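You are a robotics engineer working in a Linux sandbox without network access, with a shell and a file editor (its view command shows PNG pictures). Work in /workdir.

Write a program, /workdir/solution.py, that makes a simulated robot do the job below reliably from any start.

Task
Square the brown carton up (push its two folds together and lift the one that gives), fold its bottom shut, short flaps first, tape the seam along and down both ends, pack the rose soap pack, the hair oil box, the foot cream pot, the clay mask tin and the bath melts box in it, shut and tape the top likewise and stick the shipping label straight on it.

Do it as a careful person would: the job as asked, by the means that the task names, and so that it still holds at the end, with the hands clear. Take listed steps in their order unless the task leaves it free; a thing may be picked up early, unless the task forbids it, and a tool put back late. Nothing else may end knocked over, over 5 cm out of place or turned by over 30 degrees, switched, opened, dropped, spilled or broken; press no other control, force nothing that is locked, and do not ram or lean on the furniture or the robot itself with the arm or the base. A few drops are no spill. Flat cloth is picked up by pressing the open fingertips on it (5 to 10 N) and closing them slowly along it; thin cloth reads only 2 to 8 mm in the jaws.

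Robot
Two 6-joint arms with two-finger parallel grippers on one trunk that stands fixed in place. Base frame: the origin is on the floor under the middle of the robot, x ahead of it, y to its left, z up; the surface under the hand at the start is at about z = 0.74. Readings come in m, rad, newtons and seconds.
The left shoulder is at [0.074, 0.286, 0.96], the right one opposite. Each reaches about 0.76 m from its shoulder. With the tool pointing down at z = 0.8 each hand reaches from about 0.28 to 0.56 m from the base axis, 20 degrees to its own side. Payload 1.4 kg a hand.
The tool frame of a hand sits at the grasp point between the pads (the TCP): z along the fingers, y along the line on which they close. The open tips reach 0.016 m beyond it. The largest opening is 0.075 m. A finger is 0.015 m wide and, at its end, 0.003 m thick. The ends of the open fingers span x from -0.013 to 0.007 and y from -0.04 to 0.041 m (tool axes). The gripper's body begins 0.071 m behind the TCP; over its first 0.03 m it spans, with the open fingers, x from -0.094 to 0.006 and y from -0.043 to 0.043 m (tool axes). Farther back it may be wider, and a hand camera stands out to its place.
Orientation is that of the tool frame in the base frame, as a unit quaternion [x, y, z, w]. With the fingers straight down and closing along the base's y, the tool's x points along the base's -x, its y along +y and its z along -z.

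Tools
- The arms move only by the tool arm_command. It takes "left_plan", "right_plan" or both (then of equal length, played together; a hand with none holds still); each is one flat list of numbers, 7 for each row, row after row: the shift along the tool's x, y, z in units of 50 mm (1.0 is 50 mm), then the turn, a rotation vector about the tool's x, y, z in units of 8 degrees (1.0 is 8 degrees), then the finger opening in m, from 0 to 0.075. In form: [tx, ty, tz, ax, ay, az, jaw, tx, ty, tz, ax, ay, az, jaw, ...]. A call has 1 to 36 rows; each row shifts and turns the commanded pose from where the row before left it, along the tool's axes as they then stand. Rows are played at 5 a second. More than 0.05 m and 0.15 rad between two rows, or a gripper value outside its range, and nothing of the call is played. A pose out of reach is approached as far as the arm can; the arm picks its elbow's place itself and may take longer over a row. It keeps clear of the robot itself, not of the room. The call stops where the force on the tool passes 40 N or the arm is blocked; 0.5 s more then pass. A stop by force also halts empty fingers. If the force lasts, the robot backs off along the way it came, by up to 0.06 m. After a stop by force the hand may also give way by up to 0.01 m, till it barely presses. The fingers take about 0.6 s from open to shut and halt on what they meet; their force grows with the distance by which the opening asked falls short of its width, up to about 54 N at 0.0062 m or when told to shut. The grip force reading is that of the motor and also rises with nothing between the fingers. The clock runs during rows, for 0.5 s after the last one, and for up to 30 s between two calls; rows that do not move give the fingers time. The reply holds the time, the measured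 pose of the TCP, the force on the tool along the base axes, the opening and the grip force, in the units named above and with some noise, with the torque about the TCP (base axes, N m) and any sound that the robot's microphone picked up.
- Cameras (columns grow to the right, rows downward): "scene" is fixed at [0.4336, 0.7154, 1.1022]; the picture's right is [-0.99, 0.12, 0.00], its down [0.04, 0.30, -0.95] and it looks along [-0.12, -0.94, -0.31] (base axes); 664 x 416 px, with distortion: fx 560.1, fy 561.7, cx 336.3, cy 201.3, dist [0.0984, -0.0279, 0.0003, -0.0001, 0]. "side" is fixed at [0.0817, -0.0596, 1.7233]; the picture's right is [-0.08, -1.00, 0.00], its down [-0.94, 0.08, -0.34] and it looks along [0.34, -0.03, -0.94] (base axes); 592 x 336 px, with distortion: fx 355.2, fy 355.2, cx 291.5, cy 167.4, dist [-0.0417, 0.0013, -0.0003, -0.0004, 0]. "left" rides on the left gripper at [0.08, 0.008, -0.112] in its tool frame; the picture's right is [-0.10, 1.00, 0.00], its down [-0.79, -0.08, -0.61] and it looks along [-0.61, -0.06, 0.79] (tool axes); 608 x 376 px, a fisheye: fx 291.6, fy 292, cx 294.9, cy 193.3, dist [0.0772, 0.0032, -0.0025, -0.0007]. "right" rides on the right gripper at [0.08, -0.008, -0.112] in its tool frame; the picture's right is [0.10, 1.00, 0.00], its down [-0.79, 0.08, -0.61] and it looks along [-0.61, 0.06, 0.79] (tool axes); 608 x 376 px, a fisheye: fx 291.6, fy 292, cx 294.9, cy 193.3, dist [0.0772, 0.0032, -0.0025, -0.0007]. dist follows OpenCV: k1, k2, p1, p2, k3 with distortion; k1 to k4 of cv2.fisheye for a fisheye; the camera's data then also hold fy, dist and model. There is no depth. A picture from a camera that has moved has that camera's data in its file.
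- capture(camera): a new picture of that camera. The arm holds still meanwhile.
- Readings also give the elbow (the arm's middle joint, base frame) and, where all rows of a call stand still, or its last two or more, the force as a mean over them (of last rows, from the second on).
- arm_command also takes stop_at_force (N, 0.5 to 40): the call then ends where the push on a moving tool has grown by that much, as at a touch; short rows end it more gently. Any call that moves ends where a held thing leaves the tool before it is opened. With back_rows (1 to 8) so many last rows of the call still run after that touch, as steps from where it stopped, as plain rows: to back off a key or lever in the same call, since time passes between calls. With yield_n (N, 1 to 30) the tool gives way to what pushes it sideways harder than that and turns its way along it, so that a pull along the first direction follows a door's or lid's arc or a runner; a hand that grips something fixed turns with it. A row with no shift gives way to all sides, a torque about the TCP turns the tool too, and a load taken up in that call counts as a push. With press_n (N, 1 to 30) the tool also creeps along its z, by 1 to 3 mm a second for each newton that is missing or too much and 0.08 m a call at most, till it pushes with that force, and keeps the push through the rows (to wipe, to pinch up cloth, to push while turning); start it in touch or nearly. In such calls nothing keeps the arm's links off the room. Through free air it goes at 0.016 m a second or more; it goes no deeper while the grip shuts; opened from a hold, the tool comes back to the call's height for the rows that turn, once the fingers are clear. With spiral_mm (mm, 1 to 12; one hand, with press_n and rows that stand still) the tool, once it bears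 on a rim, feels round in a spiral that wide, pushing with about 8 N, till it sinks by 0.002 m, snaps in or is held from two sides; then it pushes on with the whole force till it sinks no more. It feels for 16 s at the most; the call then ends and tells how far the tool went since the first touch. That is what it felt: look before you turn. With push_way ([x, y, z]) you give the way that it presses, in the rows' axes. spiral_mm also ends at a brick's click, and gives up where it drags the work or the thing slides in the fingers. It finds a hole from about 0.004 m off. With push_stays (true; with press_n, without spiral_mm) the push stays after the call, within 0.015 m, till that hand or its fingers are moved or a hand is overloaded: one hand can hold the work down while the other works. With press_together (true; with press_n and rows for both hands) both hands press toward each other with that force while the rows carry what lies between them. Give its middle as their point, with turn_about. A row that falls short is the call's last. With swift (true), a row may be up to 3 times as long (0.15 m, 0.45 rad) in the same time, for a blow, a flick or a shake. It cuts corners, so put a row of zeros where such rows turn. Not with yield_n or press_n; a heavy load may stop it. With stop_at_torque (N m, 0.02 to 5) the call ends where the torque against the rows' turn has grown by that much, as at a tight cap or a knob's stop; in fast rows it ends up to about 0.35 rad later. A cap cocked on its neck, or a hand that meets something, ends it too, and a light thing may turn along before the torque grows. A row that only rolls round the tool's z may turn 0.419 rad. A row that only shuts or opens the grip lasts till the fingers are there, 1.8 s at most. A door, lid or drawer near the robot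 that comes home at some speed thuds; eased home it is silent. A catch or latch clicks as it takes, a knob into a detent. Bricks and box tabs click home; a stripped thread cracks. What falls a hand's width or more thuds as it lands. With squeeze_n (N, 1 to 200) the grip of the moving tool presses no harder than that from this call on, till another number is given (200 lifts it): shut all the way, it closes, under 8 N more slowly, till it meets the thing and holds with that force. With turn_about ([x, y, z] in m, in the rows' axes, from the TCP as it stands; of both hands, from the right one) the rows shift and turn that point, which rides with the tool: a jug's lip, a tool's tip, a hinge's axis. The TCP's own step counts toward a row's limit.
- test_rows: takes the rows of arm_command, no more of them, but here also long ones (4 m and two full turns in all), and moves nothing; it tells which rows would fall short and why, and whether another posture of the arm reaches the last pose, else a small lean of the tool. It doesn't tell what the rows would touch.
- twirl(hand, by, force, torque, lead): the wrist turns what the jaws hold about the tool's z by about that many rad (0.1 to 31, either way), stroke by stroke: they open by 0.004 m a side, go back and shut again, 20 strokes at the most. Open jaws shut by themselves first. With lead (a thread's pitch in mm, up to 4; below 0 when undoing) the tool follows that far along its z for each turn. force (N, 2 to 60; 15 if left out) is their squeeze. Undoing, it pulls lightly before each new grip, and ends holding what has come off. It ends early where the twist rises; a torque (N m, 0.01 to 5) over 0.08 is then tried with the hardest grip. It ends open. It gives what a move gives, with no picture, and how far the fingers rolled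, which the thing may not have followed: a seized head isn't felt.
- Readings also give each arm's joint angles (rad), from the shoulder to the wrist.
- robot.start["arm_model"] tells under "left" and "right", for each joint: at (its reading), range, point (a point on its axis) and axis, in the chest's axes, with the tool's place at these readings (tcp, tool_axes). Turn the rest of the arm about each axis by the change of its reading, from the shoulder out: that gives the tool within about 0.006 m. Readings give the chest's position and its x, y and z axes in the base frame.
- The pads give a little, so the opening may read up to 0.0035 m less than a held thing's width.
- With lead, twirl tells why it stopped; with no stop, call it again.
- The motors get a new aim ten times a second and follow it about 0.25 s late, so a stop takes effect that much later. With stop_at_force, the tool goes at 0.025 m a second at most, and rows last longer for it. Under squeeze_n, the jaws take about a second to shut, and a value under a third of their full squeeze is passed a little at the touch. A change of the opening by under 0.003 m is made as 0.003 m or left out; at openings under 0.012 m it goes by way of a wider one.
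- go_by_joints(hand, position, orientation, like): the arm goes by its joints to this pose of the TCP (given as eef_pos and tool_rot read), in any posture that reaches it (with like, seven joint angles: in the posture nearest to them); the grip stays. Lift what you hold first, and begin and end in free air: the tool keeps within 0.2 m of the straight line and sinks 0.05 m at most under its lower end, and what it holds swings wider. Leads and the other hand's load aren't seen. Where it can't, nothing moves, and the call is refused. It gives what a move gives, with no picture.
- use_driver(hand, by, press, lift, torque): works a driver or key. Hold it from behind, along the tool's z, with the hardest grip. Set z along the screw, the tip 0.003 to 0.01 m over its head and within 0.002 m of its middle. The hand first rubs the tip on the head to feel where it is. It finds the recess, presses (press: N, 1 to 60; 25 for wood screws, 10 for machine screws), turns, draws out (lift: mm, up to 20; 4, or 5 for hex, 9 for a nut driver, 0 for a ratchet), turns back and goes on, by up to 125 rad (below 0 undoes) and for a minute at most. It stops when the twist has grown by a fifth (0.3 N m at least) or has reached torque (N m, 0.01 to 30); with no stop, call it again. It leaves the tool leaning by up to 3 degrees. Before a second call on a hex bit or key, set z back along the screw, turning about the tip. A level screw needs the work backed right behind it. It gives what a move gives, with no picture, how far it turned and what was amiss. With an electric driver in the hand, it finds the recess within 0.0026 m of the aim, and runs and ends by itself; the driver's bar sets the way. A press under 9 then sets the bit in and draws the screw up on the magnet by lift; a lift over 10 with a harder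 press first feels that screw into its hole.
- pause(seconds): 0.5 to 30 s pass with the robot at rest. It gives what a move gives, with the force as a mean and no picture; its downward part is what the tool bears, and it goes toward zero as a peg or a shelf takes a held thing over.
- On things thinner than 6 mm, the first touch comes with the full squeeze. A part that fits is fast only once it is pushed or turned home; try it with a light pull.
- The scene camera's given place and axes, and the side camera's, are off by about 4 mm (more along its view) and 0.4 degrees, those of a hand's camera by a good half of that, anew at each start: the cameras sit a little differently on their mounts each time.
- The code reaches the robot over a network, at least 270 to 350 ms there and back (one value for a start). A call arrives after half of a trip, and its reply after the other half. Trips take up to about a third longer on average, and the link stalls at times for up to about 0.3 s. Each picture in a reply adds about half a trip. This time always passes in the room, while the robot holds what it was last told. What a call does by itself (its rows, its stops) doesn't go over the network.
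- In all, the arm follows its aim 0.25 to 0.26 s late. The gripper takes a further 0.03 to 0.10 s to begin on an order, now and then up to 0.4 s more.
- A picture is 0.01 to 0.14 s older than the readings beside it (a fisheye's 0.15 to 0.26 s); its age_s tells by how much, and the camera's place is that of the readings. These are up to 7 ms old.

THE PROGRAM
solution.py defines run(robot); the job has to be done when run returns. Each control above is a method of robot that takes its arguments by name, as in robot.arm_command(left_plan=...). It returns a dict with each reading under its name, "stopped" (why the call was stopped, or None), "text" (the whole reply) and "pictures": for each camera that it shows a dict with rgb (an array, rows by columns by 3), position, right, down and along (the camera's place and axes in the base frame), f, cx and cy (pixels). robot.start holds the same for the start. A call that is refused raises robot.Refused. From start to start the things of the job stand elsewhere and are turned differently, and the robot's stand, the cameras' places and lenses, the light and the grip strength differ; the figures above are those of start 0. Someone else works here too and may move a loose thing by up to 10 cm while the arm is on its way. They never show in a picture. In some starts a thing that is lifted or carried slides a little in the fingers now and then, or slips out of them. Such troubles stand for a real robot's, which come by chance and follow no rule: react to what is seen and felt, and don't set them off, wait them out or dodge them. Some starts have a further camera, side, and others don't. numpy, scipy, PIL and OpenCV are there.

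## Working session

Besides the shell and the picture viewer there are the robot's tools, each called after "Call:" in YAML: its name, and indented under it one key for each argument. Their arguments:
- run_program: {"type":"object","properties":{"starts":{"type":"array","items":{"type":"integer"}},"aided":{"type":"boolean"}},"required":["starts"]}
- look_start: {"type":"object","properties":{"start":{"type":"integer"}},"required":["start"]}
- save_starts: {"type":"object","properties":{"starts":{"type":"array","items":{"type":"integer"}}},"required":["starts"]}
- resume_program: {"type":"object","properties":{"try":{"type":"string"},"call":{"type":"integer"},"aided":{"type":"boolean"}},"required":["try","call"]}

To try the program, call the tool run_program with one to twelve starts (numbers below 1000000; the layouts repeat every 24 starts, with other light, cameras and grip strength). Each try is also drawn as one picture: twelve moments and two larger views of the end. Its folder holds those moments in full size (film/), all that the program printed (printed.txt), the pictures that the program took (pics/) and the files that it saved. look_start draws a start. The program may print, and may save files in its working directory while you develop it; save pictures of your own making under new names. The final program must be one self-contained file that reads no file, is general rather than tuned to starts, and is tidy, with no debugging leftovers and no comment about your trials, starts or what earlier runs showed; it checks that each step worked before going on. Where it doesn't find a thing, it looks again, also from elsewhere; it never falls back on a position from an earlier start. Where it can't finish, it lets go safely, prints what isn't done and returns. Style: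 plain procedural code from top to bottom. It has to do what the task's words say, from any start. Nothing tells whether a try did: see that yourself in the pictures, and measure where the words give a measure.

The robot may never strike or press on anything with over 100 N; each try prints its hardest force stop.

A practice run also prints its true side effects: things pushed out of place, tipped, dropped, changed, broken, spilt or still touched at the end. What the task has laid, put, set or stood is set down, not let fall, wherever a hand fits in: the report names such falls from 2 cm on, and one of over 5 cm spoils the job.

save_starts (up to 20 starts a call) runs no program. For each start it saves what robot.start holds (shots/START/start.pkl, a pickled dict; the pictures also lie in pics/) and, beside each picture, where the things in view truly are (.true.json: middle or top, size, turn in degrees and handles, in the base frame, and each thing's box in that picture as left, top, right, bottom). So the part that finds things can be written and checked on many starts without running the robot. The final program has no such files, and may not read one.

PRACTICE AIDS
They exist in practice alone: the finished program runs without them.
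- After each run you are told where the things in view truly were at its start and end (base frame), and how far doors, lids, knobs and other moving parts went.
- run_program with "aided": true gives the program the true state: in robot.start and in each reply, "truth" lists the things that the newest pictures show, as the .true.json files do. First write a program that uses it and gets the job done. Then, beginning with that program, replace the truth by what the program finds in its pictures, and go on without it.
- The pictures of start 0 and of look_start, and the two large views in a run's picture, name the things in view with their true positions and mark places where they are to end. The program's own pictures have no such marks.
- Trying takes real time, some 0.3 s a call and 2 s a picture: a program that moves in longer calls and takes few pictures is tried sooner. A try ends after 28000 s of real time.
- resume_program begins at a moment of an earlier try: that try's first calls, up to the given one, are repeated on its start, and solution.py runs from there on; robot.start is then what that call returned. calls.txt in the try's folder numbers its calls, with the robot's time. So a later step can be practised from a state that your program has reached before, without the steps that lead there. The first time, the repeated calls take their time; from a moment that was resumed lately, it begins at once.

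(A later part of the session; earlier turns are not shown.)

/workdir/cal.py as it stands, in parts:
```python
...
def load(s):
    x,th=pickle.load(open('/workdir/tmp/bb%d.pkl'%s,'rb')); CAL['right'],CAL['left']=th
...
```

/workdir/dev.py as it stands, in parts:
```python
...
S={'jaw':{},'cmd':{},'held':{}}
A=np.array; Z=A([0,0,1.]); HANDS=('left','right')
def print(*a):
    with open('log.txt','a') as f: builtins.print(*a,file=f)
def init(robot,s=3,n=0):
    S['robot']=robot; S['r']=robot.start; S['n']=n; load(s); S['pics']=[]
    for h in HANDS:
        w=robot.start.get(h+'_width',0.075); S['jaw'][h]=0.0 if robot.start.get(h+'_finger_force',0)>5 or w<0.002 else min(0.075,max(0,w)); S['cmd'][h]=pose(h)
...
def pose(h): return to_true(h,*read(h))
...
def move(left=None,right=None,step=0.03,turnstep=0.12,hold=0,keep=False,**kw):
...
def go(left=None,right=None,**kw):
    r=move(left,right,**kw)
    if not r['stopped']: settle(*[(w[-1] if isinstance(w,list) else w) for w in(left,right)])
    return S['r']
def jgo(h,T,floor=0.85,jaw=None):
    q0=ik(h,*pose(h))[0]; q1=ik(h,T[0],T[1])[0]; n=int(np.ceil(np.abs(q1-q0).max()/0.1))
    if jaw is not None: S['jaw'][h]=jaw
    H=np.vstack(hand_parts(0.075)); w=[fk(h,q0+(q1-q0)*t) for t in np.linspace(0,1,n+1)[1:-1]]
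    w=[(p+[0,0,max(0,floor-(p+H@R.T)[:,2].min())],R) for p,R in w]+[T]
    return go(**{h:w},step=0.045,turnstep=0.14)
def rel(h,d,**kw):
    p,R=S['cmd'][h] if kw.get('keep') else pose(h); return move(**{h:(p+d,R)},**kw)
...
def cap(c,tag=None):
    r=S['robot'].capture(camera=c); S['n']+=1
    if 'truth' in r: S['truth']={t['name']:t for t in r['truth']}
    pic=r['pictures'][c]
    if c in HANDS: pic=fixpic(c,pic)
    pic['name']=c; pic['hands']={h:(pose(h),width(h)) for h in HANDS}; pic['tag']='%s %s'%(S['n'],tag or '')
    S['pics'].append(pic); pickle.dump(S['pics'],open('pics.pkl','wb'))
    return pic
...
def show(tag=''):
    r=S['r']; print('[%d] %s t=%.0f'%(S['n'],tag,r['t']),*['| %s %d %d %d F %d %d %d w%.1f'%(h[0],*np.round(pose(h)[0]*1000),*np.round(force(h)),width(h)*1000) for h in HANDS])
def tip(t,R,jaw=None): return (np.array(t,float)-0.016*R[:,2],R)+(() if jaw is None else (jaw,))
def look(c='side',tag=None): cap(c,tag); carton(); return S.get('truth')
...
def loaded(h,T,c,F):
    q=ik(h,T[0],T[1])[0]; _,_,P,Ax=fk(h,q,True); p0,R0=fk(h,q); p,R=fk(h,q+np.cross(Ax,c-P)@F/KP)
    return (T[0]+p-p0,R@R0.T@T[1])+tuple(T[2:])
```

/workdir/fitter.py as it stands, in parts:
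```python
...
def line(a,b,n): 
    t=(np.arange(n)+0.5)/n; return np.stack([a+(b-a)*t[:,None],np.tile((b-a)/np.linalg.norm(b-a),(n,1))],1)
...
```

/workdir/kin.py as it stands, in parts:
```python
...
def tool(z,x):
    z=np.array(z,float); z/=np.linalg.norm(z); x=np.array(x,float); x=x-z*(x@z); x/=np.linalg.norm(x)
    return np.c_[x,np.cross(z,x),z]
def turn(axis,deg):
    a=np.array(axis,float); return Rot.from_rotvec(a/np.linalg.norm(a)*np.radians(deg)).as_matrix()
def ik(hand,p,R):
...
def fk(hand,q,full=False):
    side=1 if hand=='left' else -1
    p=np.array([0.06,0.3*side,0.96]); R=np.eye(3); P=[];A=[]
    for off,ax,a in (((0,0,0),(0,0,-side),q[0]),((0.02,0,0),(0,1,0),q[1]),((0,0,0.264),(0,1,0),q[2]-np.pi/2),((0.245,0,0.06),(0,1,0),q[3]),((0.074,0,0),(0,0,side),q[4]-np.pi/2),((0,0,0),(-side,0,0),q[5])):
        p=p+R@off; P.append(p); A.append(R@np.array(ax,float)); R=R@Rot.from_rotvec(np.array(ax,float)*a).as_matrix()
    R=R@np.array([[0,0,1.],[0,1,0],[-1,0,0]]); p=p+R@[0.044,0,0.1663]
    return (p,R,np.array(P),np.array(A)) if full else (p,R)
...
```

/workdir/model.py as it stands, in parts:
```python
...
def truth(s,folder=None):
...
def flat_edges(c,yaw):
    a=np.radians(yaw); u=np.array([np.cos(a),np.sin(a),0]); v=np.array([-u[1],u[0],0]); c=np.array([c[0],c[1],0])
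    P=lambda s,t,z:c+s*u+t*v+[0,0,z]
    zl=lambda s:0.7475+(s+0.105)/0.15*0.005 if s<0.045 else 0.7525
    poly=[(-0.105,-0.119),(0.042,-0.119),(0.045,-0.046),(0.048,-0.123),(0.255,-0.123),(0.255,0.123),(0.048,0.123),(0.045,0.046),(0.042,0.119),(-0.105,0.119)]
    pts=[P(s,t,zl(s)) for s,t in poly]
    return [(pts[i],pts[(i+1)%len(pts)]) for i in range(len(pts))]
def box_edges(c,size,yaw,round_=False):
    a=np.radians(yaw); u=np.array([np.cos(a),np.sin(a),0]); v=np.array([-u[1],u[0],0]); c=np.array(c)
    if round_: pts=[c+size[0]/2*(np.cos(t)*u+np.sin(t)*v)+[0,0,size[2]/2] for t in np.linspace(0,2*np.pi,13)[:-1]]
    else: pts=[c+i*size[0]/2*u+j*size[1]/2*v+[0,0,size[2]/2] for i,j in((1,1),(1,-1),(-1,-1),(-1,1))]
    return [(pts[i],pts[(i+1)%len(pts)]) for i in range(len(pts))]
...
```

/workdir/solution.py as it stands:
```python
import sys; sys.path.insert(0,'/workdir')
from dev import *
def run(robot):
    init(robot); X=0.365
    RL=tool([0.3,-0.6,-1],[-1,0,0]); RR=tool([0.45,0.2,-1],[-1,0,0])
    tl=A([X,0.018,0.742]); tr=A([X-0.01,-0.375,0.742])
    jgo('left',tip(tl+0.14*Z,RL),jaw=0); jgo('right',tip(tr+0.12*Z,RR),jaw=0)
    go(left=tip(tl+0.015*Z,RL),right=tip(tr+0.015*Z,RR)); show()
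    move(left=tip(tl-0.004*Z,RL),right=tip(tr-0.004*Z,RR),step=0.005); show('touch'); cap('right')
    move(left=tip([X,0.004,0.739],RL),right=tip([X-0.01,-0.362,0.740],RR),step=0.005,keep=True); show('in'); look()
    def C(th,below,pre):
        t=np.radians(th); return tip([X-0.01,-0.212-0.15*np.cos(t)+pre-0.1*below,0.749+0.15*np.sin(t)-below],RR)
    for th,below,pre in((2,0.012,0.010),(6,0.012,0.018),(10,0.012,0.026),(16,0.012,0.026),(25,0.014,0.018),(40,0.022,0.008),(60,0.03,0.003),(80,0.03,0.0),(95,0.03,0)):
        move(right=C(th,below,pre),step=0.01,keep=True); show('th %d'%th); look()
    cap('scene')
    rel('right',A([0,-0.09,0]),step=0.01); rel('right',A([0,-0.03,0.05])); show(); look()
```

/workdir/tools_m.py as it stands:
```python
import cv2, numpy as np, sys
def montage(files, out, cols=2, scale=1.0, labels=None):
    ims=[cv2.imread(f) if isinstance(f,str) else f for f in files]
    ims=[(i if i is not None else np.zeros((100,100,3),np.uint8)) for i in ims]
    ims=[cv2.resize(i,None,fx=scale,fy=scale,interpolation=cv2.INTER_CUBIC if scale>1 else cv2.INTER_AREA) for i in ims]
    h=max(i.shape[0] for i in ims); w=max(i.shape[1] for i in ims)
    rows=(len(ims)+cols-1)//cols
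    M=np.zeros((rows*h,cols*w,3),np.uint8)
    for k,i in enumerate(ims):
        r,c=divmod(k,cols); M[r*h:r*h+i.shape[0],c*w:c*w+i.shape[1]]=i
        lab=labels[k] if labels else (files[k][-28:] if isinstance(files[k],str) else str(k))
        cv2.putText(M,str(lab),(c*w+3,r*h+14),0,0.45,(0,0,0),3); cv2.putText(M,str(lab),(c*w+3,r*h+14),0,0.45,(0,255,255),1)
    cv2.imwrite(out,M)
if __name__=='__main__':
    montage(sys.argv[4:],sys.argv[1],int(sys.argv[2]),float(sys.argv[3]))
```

View /workdir/start0/pics/000_scene.png

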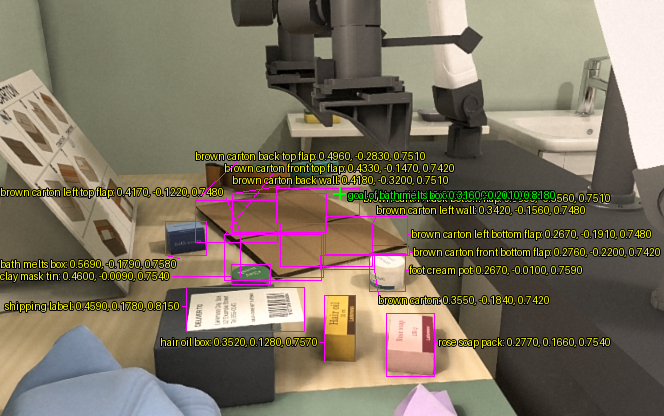

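View /workdir/start0/pics/000_side.png

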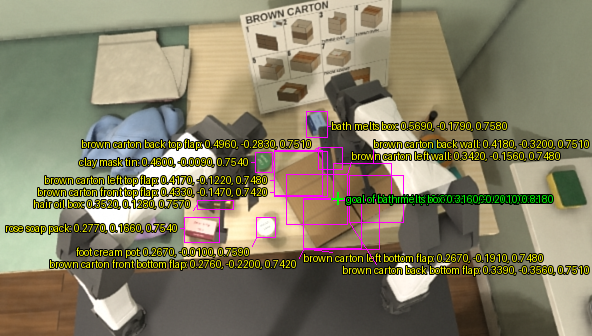

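```bash
cd /workdir; for r in 003 004 005 006 008 011 012; do echo $r; ls runs/${r}_start3/pics | grep png | tr '\n' ' '; echo; done; cat runs/011_start3/solution.py
```

```text
003
000_left.png 000_right.png 000_scene.png 000_side.png 022_right.png 
004
000_left.png 000_right.png 000_scene.png 000_side.png 003_right.png 008_right.png 013_right.png 018_right.png 022_right.png 026_right.png 031_right.png 036_right.png 040_right.png 045_right.png 049_right.png 053_right.png 054_scene.png 
005
000_left.png 000_right.png 000_scene.png 000_side.png 010_left.png 011_right.png 012_scene.png 021_side.png 023_side.png 026_side.png 028_side.png 030_side.png 033_side.png 035_side.png 037_side.png 040_side.png 042_side.png 043_scene.png 045_side.png 048_side.png 051_side.png 052_scene.png 
006
000_left.png 000_right.png 000_scene.png 000_side.png 011_left.png 012_right.png 013_scene.png 022_side.png 024_side.png 027_side.png 029_side.png 031_side.png 034_side.png 036_side.png 038_side.png 041_side.png 043_side.png 044_scene.png 046_side.png 049_side.png 052_side.png 053_scene.png 
008
000_left.png 000_right.png 000_scene.png 000_side.png 010_side.png 013_side.png 016_side.png 018_side.png 019_scene.png 021_side.png 024_side.png 026_side.png 029_side.png 031_side.png 034_side.png 036_side.png 039_side.png 041_side.png 044_side.png 046_side.png 047_scene.png 
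011
000_left.png 000_right.png 000_scene.png 000_side.png 008_right.png 009_side.png 014_right.png 016_right.png 017_side.png 020_side.png 021_left.png 025_side.png 027_left.png 032_side.png 033_left.png 034_right.png 035_scene.png 
012
052_scene.png 058_scene.png 059_side.png 061_scene.png 063_scene.png 065_scene.png 067_scene.png 069_scene.png 071_scene.png 072_side.png 074_scene.png 076_scene.png 078_scene.png 080_scene.png 081_side.png 
import sys; sys.path.insert(0,'/workdir')
from dev import *
def gtruth(c='side'):
    cap(c); print('   gun',S['truth'].get('teal tape gun'))
def run(robot):
    init(robot)
    G=(A([0.5615,-0.4472,0.771]),turn(Z,15.7)); g=grip_of(20,True,h=-0.195,u=-0.008)
    roll=G[0]+G[1]@[-0.105,0.06,0]; Q=turn(Z,9); G2=(roll+Q@(G[0]-roll),Q@G[1])
    T=comp(G2,g); print(np.degrees(ik('right',*to_read('right',*T))[0]))
    jgo('left',viewpose('left',[0.42,0.02,0.97],[0.4,-0.3,0.82]),jaw=0.0)
    jgo('right',(T[0]+0.1*Z,T[1]),jaw=0.075); show(); cap('right'); gtruth()
    go(right=T,step=0.015); show(); cap('right')
    grip('right',0.0); show('gripped'); cap('right'); gtruth()
    rel('right',0.03*Z,step=0.01); show('lift'); gtruth(); cap('left')
    go(right=(T[0]+0.15*Z,T[1])); show('lift'); gtruth(); cap('left')
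    U=comp(gun_at([0.42,-0.30,0.85],-60,45),g)
    jgo('right',U,floor=0.9); show('up'); gtruth(); cap('left'); cap('right'); cap('scene')
    S['r']=robot.pause(seconds=1); S['n']+=1; print(S['r']['text'])
```

```bash
cd /workdir; python3 -c "
from tools_m import montage; import cv2
ims=[cv2.imread('runs/004_start3/pics/%03d_right.png'%i) for i in (18,22,26,31,36,40)]
montage(ims,'tmp/a.png',2,1.3,[str(i) for i in (18,22,26,31,36,40)])"
```

```text
(no output)
```

View /workdir/tmp/a.png

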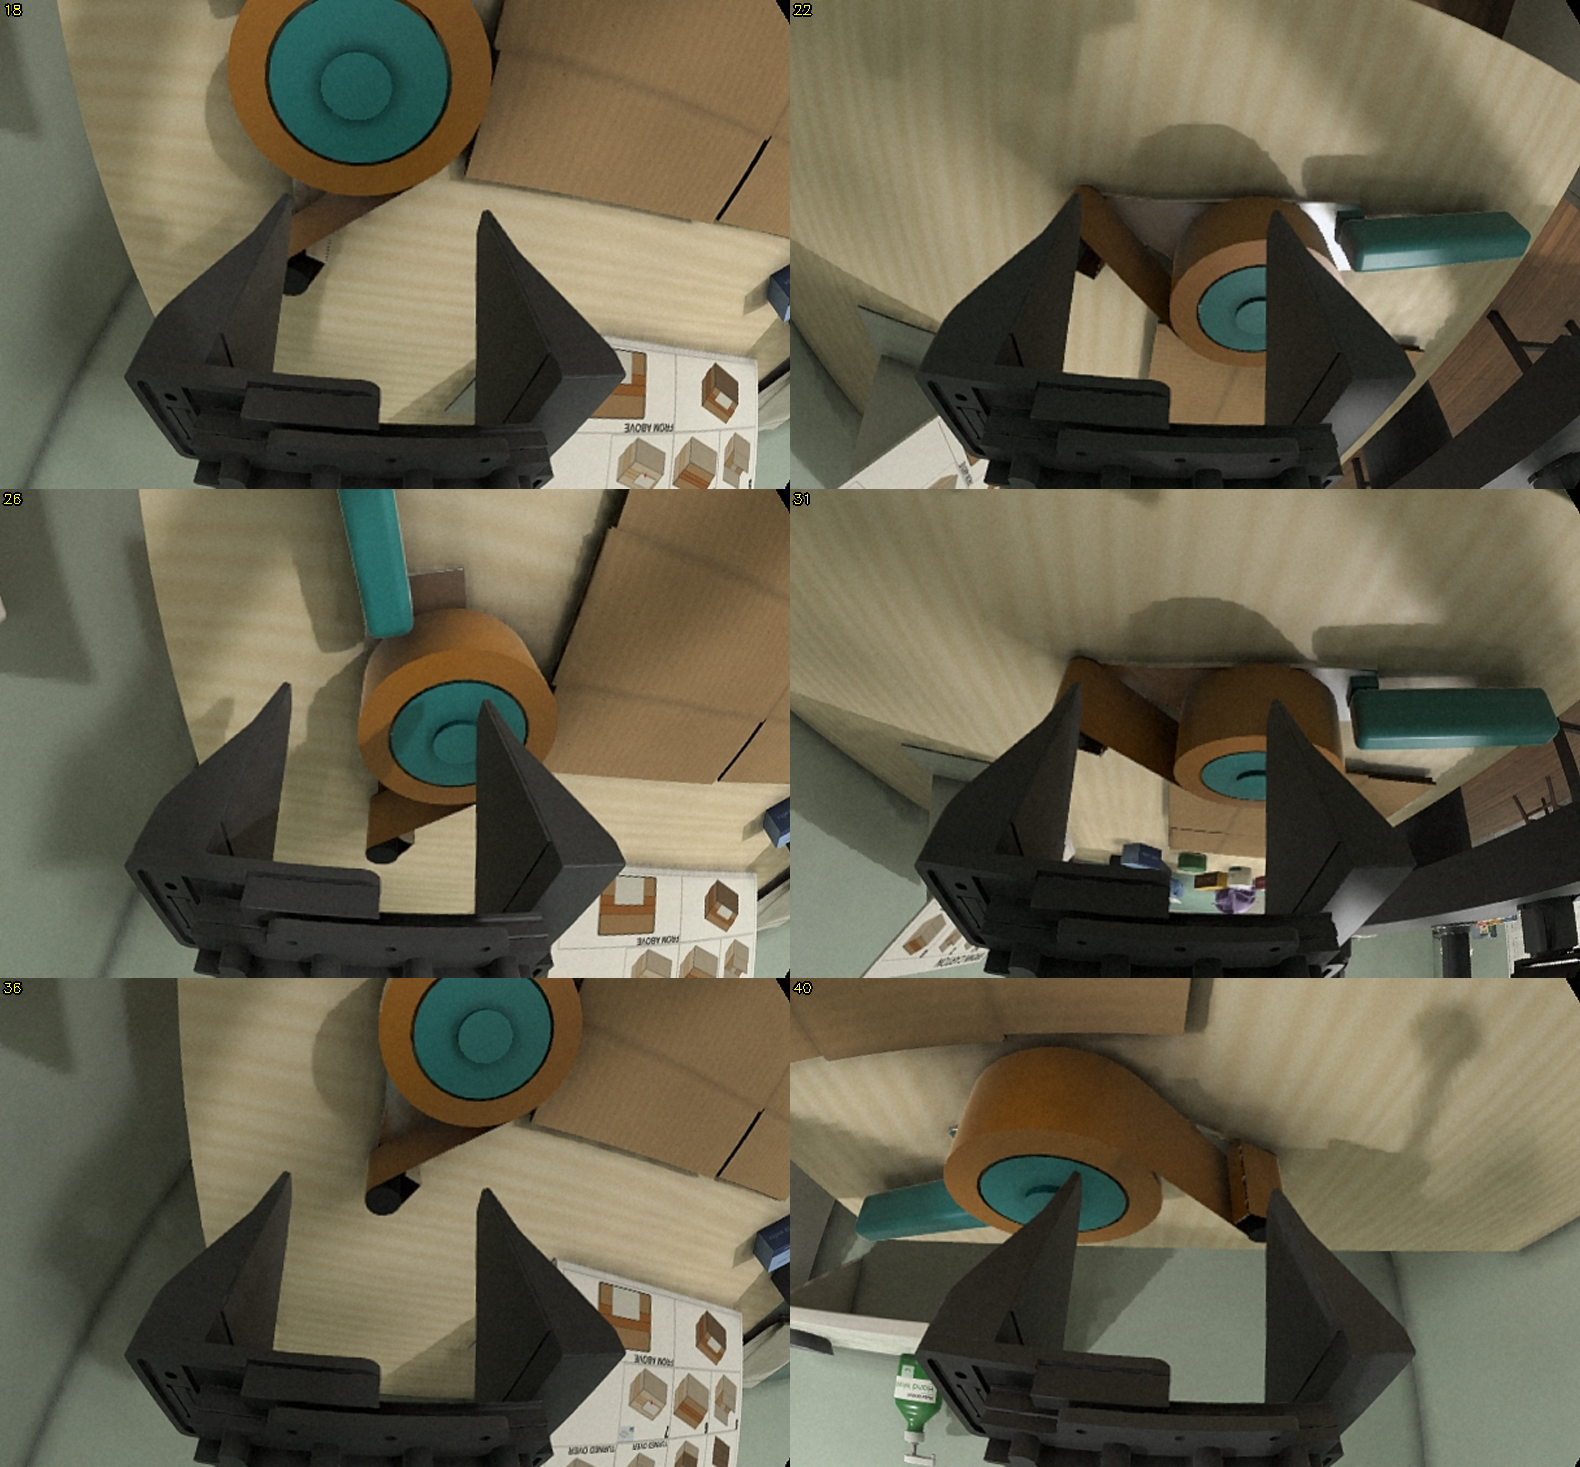

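```bash
cd /workdir; cat > tmp/kp.py <<'E'
import sys; sys.path.insert(0,'/workdir')
import pickle,numpy as np
from kin import *
np.set_printoptions(precision=2,suppress=True,linewidth=200)
st,calls=pickle.load(open(sys.argv[1]+'/calls.pkl','rb'))
rd=lambda r,h:(np.array(r[h+'_eef_pos']),Rot.from_quat(r[h+'_tool_rot']).as_matrix())
cmd={h:rd(st,h) for h in('left','right')}; D={h:[] for h in cmd}
for kw,r in calls:
    for h in cmd:
        p,R=cmd[h]
        for row in np.reshape(kw.get(h+'_plan',[]),(-1,7)):
            p=p+R@row[:3]*0.05; R=R@Rot.from_rotvec(row[3:6]*np.radians(8)).as_matrix()
        cmd[h]=rd(r,h) if r['stopped'] else (p,R)
        q=ik(h,*rd(r,h))[0]; qc=ik(h,*cmd[h])[0]; t,_,P,A=fk(h,q,True)
        tau=np.cross(A,t-P)@r[h+'_force']+A@r[h+'_torque']
        if not r['stopped']: D[h].append(np.r_[q-qc,tau])
for h in D:
    d=np.array(D[h]); print(h)
    for j in range(6):
        k,b=np.polyfit(d[:,j],d[:,6+j],1); print(j,'kp %.1f off %.2f res %.3f range %.2f'%(k,b,np.std(d[:,6+j]-k*d[:,j]-b),np.ptp(d[:,6+j])))
    if len(sys.argv)>2: print(np.c_[np.degrees(d[:,:6]),d[:,6:]])
E
python3 tmp/kp.py runs/017_start3 v; cat runs/017_start3/log.txt
```

```text
left
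0 kp 278.6 off -0.12 res 0.541 range 6.30
1 kp 293.3 off -1.22 res 0.859 range 8.35
2 kp -25.1 off -0.41 res 0.525 range 2.52
3 kp 18.4 off -0.28 res 0.310 range 1.85
4 kp 14.9 off -0.12 res 0.132 range 0.76
5 kp 7.8 off 0.01 res 0.072 range 0.33
[[-0.03 -0.43  0.06  1.41  0.72 -1.42  0.04 -0.72 -0.69 -0.21 -0.1   0.06]
 [ 0.03  0.09  0.02  0.73  0.8  -0.67  0.7   0.39  1.45  0.94 -0.22 -0.14]
 [ 0.21  0.52 -0.15  0.17  0.84  0.12 -0.06  0.4  -0.5  -0.53  0.22 -0.01]
 [ 0.19  0.49 -0.12  0.11  0.72  0.03 -0.22  0.11 -0.33 -0.3   0.16  0.03]
 [ 0.18  0.5  -0.15  0.15  0.71  0.02  0.27  0.34 -0.47 -0.48  0.04  0.09]
 [-0.08 -0.03 -0.53  1.86  0.5   0.45  0.12 -0.47 -0.43 -0.12 -0.11  0.09]
 [-0.01  0.08 -0.44  0.97  0.45  0.62 -0.04 -0.43 -0.02  0.07 -0.07  0.07]
 [-0.18  0.2  -0.12 -0.34  0.27  0.49 -0.09 -0.28 -0.67 -0.32  0.08  0.07]
 [-0.33 -0.55 -0.27  1.35 -0.63  0.13 -1.02 -3.2  -0.13  0.36 -0.54  0.1 ]
 [-1.09 -1.14  0.12  3.25  0.06 -1.35 -4.57 -6.68  0.53  1.32 -0.19 -0.23]
 [-1.04 -1.17  0.16  3.29  0.19 -1.23 -4.86 -7.37 -0.62  0.75 -0.04 -0.23]
 [-1.05 -1.18  0.11  3.48  0.14 -1.25 -5.49 -7.96 -0.77  0.79  0.   -0.19]
 [-1.05 -1.18  0.11  3.48  0.14 -1.25 -5.3  -7.94 -0.9   0.71 -0.03 -0.19]
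 [-1.05 -1.18  0.11  3.48  0.14 -1.25 -5.55 -7.8  -0.7   0.79  0.07 -0.22]
 [-1.05 -1.18  0.11  3.48  0.14 -1.25 -5.6  -7.7  -0.6   0.86  0.1  -0.22]
 [-1.03 -1.2   0.06  3.61  0.23 -1.26 -5.55 -7.62 -0.19  1.08  0.01 -0.21]
 [-1.   -1.23  0.13  3.49  0.29 -1.35 -5.23 -7.34 -0.6   0.85  0.07 -0.11]
 [-1.03 -1.2   0.1   3.5   0.27 -1.38 -4.97 -7.21 -0.72  0.71 -0.06 -0.11]
 [-1.   -1.19  0.05  3.58  0.4  -1.27 -4.96 -7.64 -1.07  0.55 -0.11 -0.1 ]
 [-1.01 -1.21  0.14  3.44  0.31 -1.24 -5.18 -7.7  -0.47  0.9  -0.06 -0.19]
 [-0.99 -1.23  0.13  3.46  0.32 -1.23 -5.41 -7.52 -0.6   0.86  0.07 -0.15]]
right
0 kp 203.0 off -0.18 res 0.580 range 6.21
1 kp 289.7 off -0.72 res 1.874 range 7.78
2 kp 145.1 off -1.01 res 1.117 range 5.34
3 kp 9.3 off -0.02 res 0.409 range 1.79
4 kp 14.1 off -0.03 res 0.215 range 4.35
5 kp 7.6 off -0.03 res 0.068 range 1.27
[[ 0.04 -0.02 -0.    0.02  0.    0.04 -0.06  0.03  0.22  0.19  0.06 -0.02]
 [ 0.04 -0.02 -0.    0.02  0.    0.04 -0.23  0.08 -0.06 -0.12  0.12  0.01]
 [ 0.03  0.   -0.02  0.02  0.    0.03  0.26  0.2   0.44  0.25 -0.08 -0.03]
 [ 0.08  0.01 -0.2   1.3   0.69  0.93 -0.53 -0.02 -0.74 -0.6   0.31 -0.05]
 [ 0.08 -0.24  0.23  0.8   0.8   0.8  -0.12 -0.26 -1.01 -0.61  0.08  0.01]
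 [-0.04 -0.58  0.56  1.39  0.67  0.44  0.06 -0.56 -0.4  -0.03 -0.09  0.06]
 [-0.05 -0.5   0.58  0.17  0.64  0.5   0.06 -0.43 -0.48 -0.13 -0.07  0.1 ]
 [-0.06 -0.32  0.24 -0.09  0.43  0.33  0.13  0.25  0.83  0.49 -0.04  0.06]
 [-0.38 -0.88 -0.47  2.24 -0.75  0.17 -1.42 -7.32 -2.74  0.59 -0.3   0.09]
 [-0.63 -0.8  -0.26  1.12  1.94 -1.11 -2.98 -7.36 -2.76  0.45  0.81 -0.24]
 [-0.74 -0.7  -0.34  0.54  3.97 -2.25 -3.21 -6.82 -2.74  0.23  1.23 -0.37]
 [-0.15  0.6  -0.15 -0.82  0.75 -0.96 -0.35 -0.64 -1.38 -0.77  0.26 -0.12]
 [-0.36  0.35 -0.26 -1.35  1.32 -1.7  -0.88  0.05 -0.66 -0.52  0.58 -0.24]
 [-0.43  0.1   0.12 -1.89  1.73 -1.91 -0.91  0.18 -0.48 -0.48  0.59 -0.23]
 [-0.14  0.25 -0.16 -1.27  1.91 -1.24 -0.67  0.27 -0.15 -0.29  0.46 -0.18]
 [-0.44  0.35 -0.1  -2.13  2.67 -1.94 -1.21  0.1  -0.25 -0.29  0.71 -0.26]
 [-0.59  0.24 -0.   -2.36  5.36 -2.94 -1.32  0.12  0.14 -0.07  0.9  -0.27]
 [-1.14 -0.29 -0.3  -0.86  9.69 -5.21 -4.24 -4.09 -3.18 -0.05  2.45 -0.73]
 [-1.41 -0.98 -0.32  1.32 16.12 -7.99 -5.96 -7.51 -4.51  1.02  4.05 -1.17]
 [-0.14 -0.16 -0.26 -1.95  6.19 -0.79 -1.87 -1.82 -2.25 -0.77  1.05 -0.24]
 [ 0.39 -0.39  0.87 -2.2   1.16  1.2   0.18  0.23  0.38  0.12 -0.02  0.06]]
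[8]  t=14 | l 363 26 770 F 1 -1 0 w0.0 | r 352 -379 772 F -2 1 1 w0.0
[9] touch t=16 | l 358 27 755 F -3 6 12 w0.0 | r 347 -376 757 F -6 -3 30 w0.0
[11] in t=18 | l 356 23 755 F -5 20 26 w0.0 | r 347 -373 757 F -9 -8 30 w0.0
   carton [0.375, -0.105, 0.742] -90.0 0 bB=0 lB=0 rB=0 lT=0 bW=178 lW=2 rW=2
[13] th 2 t=19 | l 356 23 755 F -2 19 26 w0.0 | r 348 -372 758 F -8 -9 28 w0.0
   carton [0.375, -0.105, 0.742] -90.0 0 bB=0 lB=0 rB=0 lT=0 bW=178 lW=2 rW=2
[15] th 6 t=21 | l 356 23 755 F -2 21 28 w0.0 | r 351 -350 764 F 3 -2 0 w0.0
   carton [0.377, -0.095, 0.742] -90.0 0 bB=0 lB=0 rB=0 lT=0 bW=178 lW=2 rW=2
[17] th 10 t=23 | l 356 23 755 F -2 20 28 w0.0 | r 354 -345 776 F 1 -3 -2 w0.0
   carton [0.378, -0.092, 0.744] -90.0 1 bB=0 lB=0 rB=0 lT=0 bW=178 lW=2 rW=2
[19] th 16 t=25 | l 356 23 755 F -2 21 28 w0.0 | r 354 -344 792 F 1 -3 -2 w0.0
   carton [0.378, -0.091, 0.749] -90.0 4 bB=0 lB=0 rB=0 lT=0 bW=178 lW=2 rW=2
[21] th 25 t=26 | l 356 23 755 F -2 21 28 w0.0 | r 353 -342 811 F 1 -2 -2 w0.0
   carton [0.378, -0.091, 0.754] -90.0 7 bB=0 lB=0 rB=0 lT=0 bW=178 lW=2 rW=2
[23] th 40 t=28 | l 356 23 755 F -3 22 28 w0.0 | r 356 -337 836 F 0 -4 -1 w0.0
   carton [0.378, -0.09, 0.762] -90.0 11 bB=0 fB=0 lB=0 rB=0 lT=0 bW=178 lW=2 rW=2
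[25] th 60 t=31 | l 356 23 755 F -2 20 26 w0.0 | r 357 -311 862 F -1 -4 -1 w0.0
   carton [0.379, -0.092, 0.742] -90.0 0 bB=0 fB=0 lB=0 rB=0 lT=0 bW=138 lW=41 rW=41
[27] th 80 t=33 | l 356 23 755 F -2 19 26 w0.0 | r 357 -281 882 F -3 -15 16 w0.0
   carton [0.38, -0.092, 0.742] -89.0 0 bB=0 fB=0 lB=0 rB=0 lT=0 bW=126 lW=53 rW=53
[29] th 95 t=35 | l 356 24 755 F -2 19 26 w0.0 | r 356 -263 887 F -8 -21 30 w0.0
   carton [0.38, -0.092, 0.742] -89.0 0 bB=0 fB=0 lB=0 rB=0 lT=0 bW=119 lW=60 rW=60
[33]  t=40 | l 356 23 755 F -2 20 27 w0.0 | r 354 -327 901 F 0 1 -1 w0.0
   carton [0.38, -0.092, 0.742] -89.0 0 bB=0 fB=0 lB=0 rB=0 lT=0 bW=160 lW=19 rW=19
```

```bash
cd /workdir; cat > tmp/lay.py <<'E'
import sys; sys.path.insert(0,'/workdir')
from model import *
from tools_m import montage
ims=[]
for s in range(24):
    T=truth(s); im=np.full((300,400,3),255,np.uint8)
    px=lambda p:(int((0.45-p[1])*340),int((0.85-p[0])*340))
    def dr(E,c):
        for a,b in E: cv2.line(im,px(a),px(b),c,1,cv2.LINE_AA)
    c=T['brown carton']; dr(flat_edges(c['centre'],c['yaw']),(0,80,160))
    for n,col in zip(['rose soap pack','hair oil box','foot cream pot','clay mask tin','bath melts box','shipping label'],[(200,0,255),(0,190,220),(120,120,120),(0,160,0),(255,0,0),(0,0,0)]):
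        if n in T: dr(box_edges(T[n]['centre'],T[n]['size'],T[n]['yaw'],n[:4] in('foot','clay')),col)
    for n,t in T.items():
        if 'gun' in n: dr(box_edges(t['centre'],t['size'],t['yaw']),(160,160,0))
        if 'cloth' in n or 'towel' in n:
            if 'corners' in t: dr(list(zip(t['corners'],t['corners'][1:]+t['corners'][:1])),(200,200,200))
    for y in(0.3,-0.3): cv2.circle(im,px((0.06,y)),4,(0,0,0),-1); cv2.circle(im,px((0.06,y)),int(0.56*340),(220,220,220),1)
    cv2.line(im,px((0.15,0.4)),px((0.15,-0.4)),(0,0,0),1)
    ims.append(im)
montage(ims,'tmp/a.png',5,1,[str(s) for s in range(24)])
E
python3 tmp/lay.py
```

```text
(no output)
```

View /workdir/tmp/a.png

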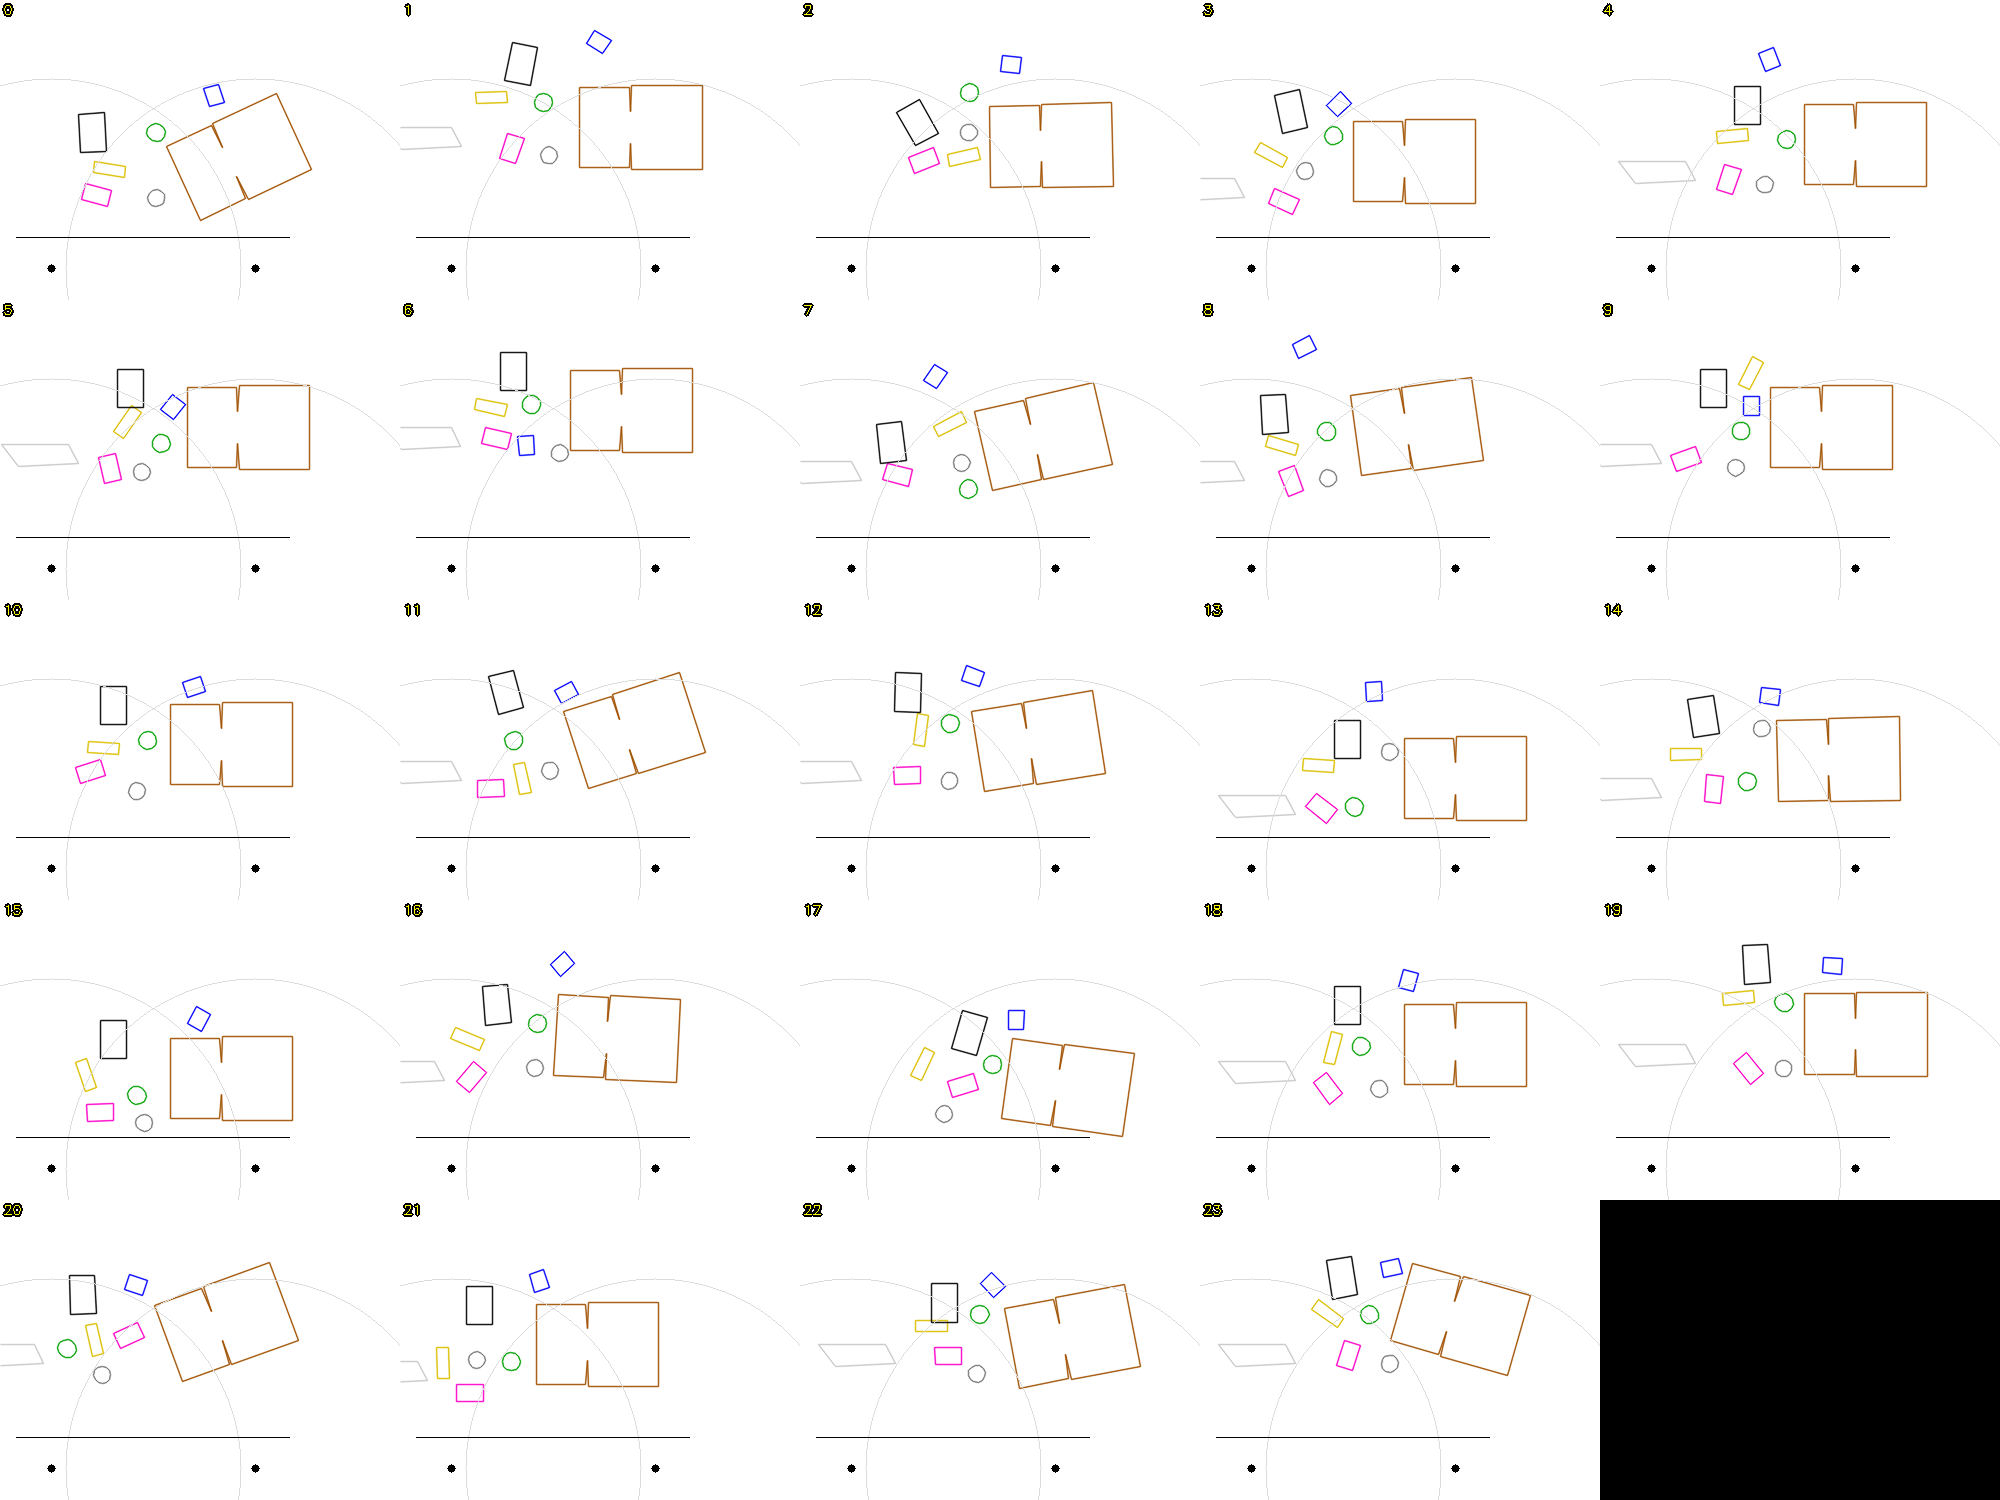

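```bash
cd /workdir; sed -i 's/^KP=.*/KP=A([250,280,200,16,14.5,8.])/' dev.py
cat >> dev.py <<'E'
def touch(h,d,**kw):
    return rel(h,A(d),step=0.005,stop_at_force=9,**kw)
E
cat > solution.py <<'E'
import sys; sys.path.insert(0,'/workdir')
from dev import *
def run(robot):
    init(robot); O=A([0.375,-0.105,0]); u=A([0,-1.,0]); v=A([1.,0,0])
    P=lambda s,z,t=0:O+s*u+t*v+z*Z
    RL=tool([0.25,-0.5,-1],[-1,0,0])
    def V(s,z,lam,F=None):
        R=turn(v,lam)@tool([0.2,0,-1],[-1,0,0]); c=P(s,z+0.0015); T=(c+0.0375*R[:,1]-0.016*R[:,2],R)
        return T if F is None else loaded('right',T,c,F[0]*u+F[1]*Z)
    def K(th,d,lam=None,F=None,shift=0):
        t=np.radians(th); cs,cz=0.105+0.15*np.cos(t),0.7437+0.15*np.sin(t); z=cz+0.004-d
        lam=np.degrees(np.arcsin(d/0.075)) if lam is None else lam
        if th>90-lam: s=cs+(z-cz)/np.tan(t)+0.004/np.sin(t)
        else: s=cs+0.004*np.sin(t)-(cz-0.004*np.cos(t)-z)*np.tan(np.radians(lam))
        return V(s+shift,z,lam,F)
    jgo('left',tip(P(-0.118,0.88),RL),jaw=0); jgo('right',V(0.268,0.86,25),jaw=0.075)
    go(left=tip(P(-0.118,0.752),RL),right=V(0.268,0.752,25)); show()
    touch('left',-0.02*Z); show('touch'); touch('right',-0.02*Z); show('touch'); print(pose('left')[0]-tip(P(-0.118,0.74),RL)[0],pose('right')[0]-V(0.268,0.74,25)[0])
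    go(left=tip(P(-0.118,0.743),RL),right=V(0.268,0.742,25)); show(); cap('right')
    def Lf(F): c=P(-0.106,0.7425); return loaded('left',tip(c,RL),c,F*u-2*Z)
    move(left=Lf(2),right=K(2,0.0115,25,(-2,0)),step=0.005,keep=True); show('in'); look()
    for th,d,lam,F in((2,0.0115,25,14),(6,0.0115,25,14),(12,0.0115,25,12),(20,0.0115,25,8),(30,0.012,25,5),(45,0.016,22,4),(60,0.02,19,4)):
        move(left=Lf(F),right=K(th,d,lam,(-F,0)),step=0.01,keep=True); show('th %d'%th); look()
    for th in(75,90):
        move(right=K(th,0.02,None,(-4,-3 if th<80 else -8)),step=0.01,keep=True); show('th %d'%th); look()
    cap('scene'); rel('left',A([-0.02,0.06,0.06])); rel('left',A([-0.03,0.1,0.1]))
    for th,d,sh,F in((105,0.02,0,(-2,-8)),(120,0.018,0,(-1,-6)),(135,0.014,0.04,(0,-3)),(150,0.011,0.09,(0,-3)),(163,0.007,0.125,(0,-3))):
        move(right=K(th,d,None,F,sh),step=0.01,keep=True); show('th %d'%th); look()
    cap('scene')
    for th,d,sh in((150,0.011,0.09),(135,0.014,0.04),(120,0.014,0.02),(100,0.014,0.02)):
        move(right=K(th,d,None,None,sh),step=0.01,keep=True); show('th %d'%th); look()
    rel('right',A([0,-0.03,0.05])); show(); look(); S['r']=robot.pause(seconds=10); S['n']+=1; look(); cap('scene')
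E
```

```text
(no output)
```

Call:
run_program:
  starts: [3]
  aided: true

```text
start 3: the program ran to its end; ended at 80 s after 61 calls; force stops 0; side effects: none; picture: runs/018_start3/film.png
truly, at the start (base frame, m): brown carton middle [0.375, -0.105, 0.742], turned -90.0 degrees; rose soap pack middle [0.257, 0.204, 0.754], turned 66.0 degrees; brown carton inside top [0.333, -0.105, 0.818], turned -90.0 degrees; hair oil box middle [0.394, 0.24, 0.757], turned -119.0 degrees; foot cream pot middle [0.347, 0.14, 0.759], turned 87.0 degrees; clay mask tin middle [0.451, 0.057, 0.754], turned 37.0 degrees; bath melts box middle [0.544, 0.042, 0.758], turned -46.0 degrees; shipping label middle [0.522, 0.182, 0.815], turned -78.0 degrees; purple face cloth middle [0.302, 0.435, 0.768], its own corners [[0.325, 0.547, 0.743], [0.36, 0.43, 0.745], [0.268, 0.32, 0.743], [0.366, 0.452, 0.786]], 21% lying open; brown carton left bottom flap middle [0.293, -0.075, 0.748], turned to 0.0 degrees (shut 90.0, open 0.0); brown carton front bottom flap middle [0.289, -0.105, 0.742], turned to 0.0 degrees (shut 90.0, open 0.0); brown carton left wall middle [0.375, -0.075, 0.748], turned to 2.0 degrees (shut 90.0, open 0.0); brown carton back bottom flap middle [0.289, -0.255, 0.751], turned to 0.0 degrees (shut 90.0, open 0.0); brown carton left top flap middle [0.457, -0.075, 0.748], turned to 0.0 degrees (shut 90.0, open 0.0); brown carton back wall middle [0.375, -0.255, 0.751], turned to 178.0 degrees (shut 90.0, open 0.0); brown carton front top flap middle [0.461, -0.105, 0.742], turned to 0.0 degrees (shut 90.0, open 0.0)
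truly, at the end (base frame, m): brown carton middle [0.378, -0.131, 0.742], turned -89.0 degrees; rose soap pack middle [0.257, 0.204, 0.754], turned 66.0 degrees; brown carton inside top [0.336, -0.132, 0.818], turned -89.0 degrees; hair oil box middle [0.394, 0.24, 0.757], turned -119.0 degrees; foot cream pot middle [0.347, 0.14, 0.759], turned 87.0 degrees; clay mask tin middle [0.451, 0.057, 0.754], turned 37.0 degrees; bath melts box middle [0.544, 0.042, 0.758], turned -46.0 degrees; shipping label middle [0.522, 0.182, 0.815], turned -78.0 degrees; brown carton back wall middle [0.379, -0.281, 0.751], turned to 178.0 degrees (shut 90.0, open 0.0); brown carton back bottom flap middle [0.293, -0.282, 0.751], turned to 0.0 degrees (shut 90.0, open 0.0); brown carton left wall middle [0.377, -0.101, 0.748], turned to 2.0 degrees (shut 90.0, open 0.0); brown carton back top flap middle [0.466, -0.28, 0.751], turned to 0.0 degrees (shut 90.0, open 0.0); brown carton front bottom flap middle [0.291, -0.132, 0.742], turned to 0.1 degrees (shut 90.0, open 0.0); brown carton front top flap middle [0.464, -0.13, 0.742], turned to 0.1 degrees (shut 90.0, open 0.0); brown carton left bottom flap middle [0.295, -0.102, 0.748], turned to 0.0 degrees (shut 90.0, open 0.0); brown carton left top flap middle [0.46, -0.1, 0.748], turned to 0.0 degrees (shut 90.0, open 0.0)
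truly, parts that move: brown carton left bottom flap turns from 90 (shut) to 0 (open) degrees: 0 at the start, 0 to 0 on the way, 0 at the end; brown carton front bottom flap turns from 90 (shut) to 0 (open) degrees: 0 at the start, 0 to 0.1 on the way, 0.1 at the end; brown carton left wall turns from 90 (shut) to 0 (open) degrees: 2 at the start, 2 to 2 on the way, 2 at the end; brown carton back bottom flap turns from 90 (shut) to 0 (open) degrees: 0 at the start, 0 to 0 on the way, 0 at the end; brown carton left top flap turns from 90 (shut) to 0 (open) degrees: 0 at the start, 0 to 0 on the way, 0 at the end; brown carton back wall turns from 90 (shut) to 0 (open) degrees: 178 at the start, 178 to 178 on the way, 178 at the end; brown carton front top flap turns from 90 (shut) to 0 (open) degrees: 0 at the start, 0 to 0.1 on the way, 0.1 at the end; brown carton back top flap turns from 90 (shut) to 0 (open) degrees: 0 at the start, 0 to 0 on the way, 0 at the end
```

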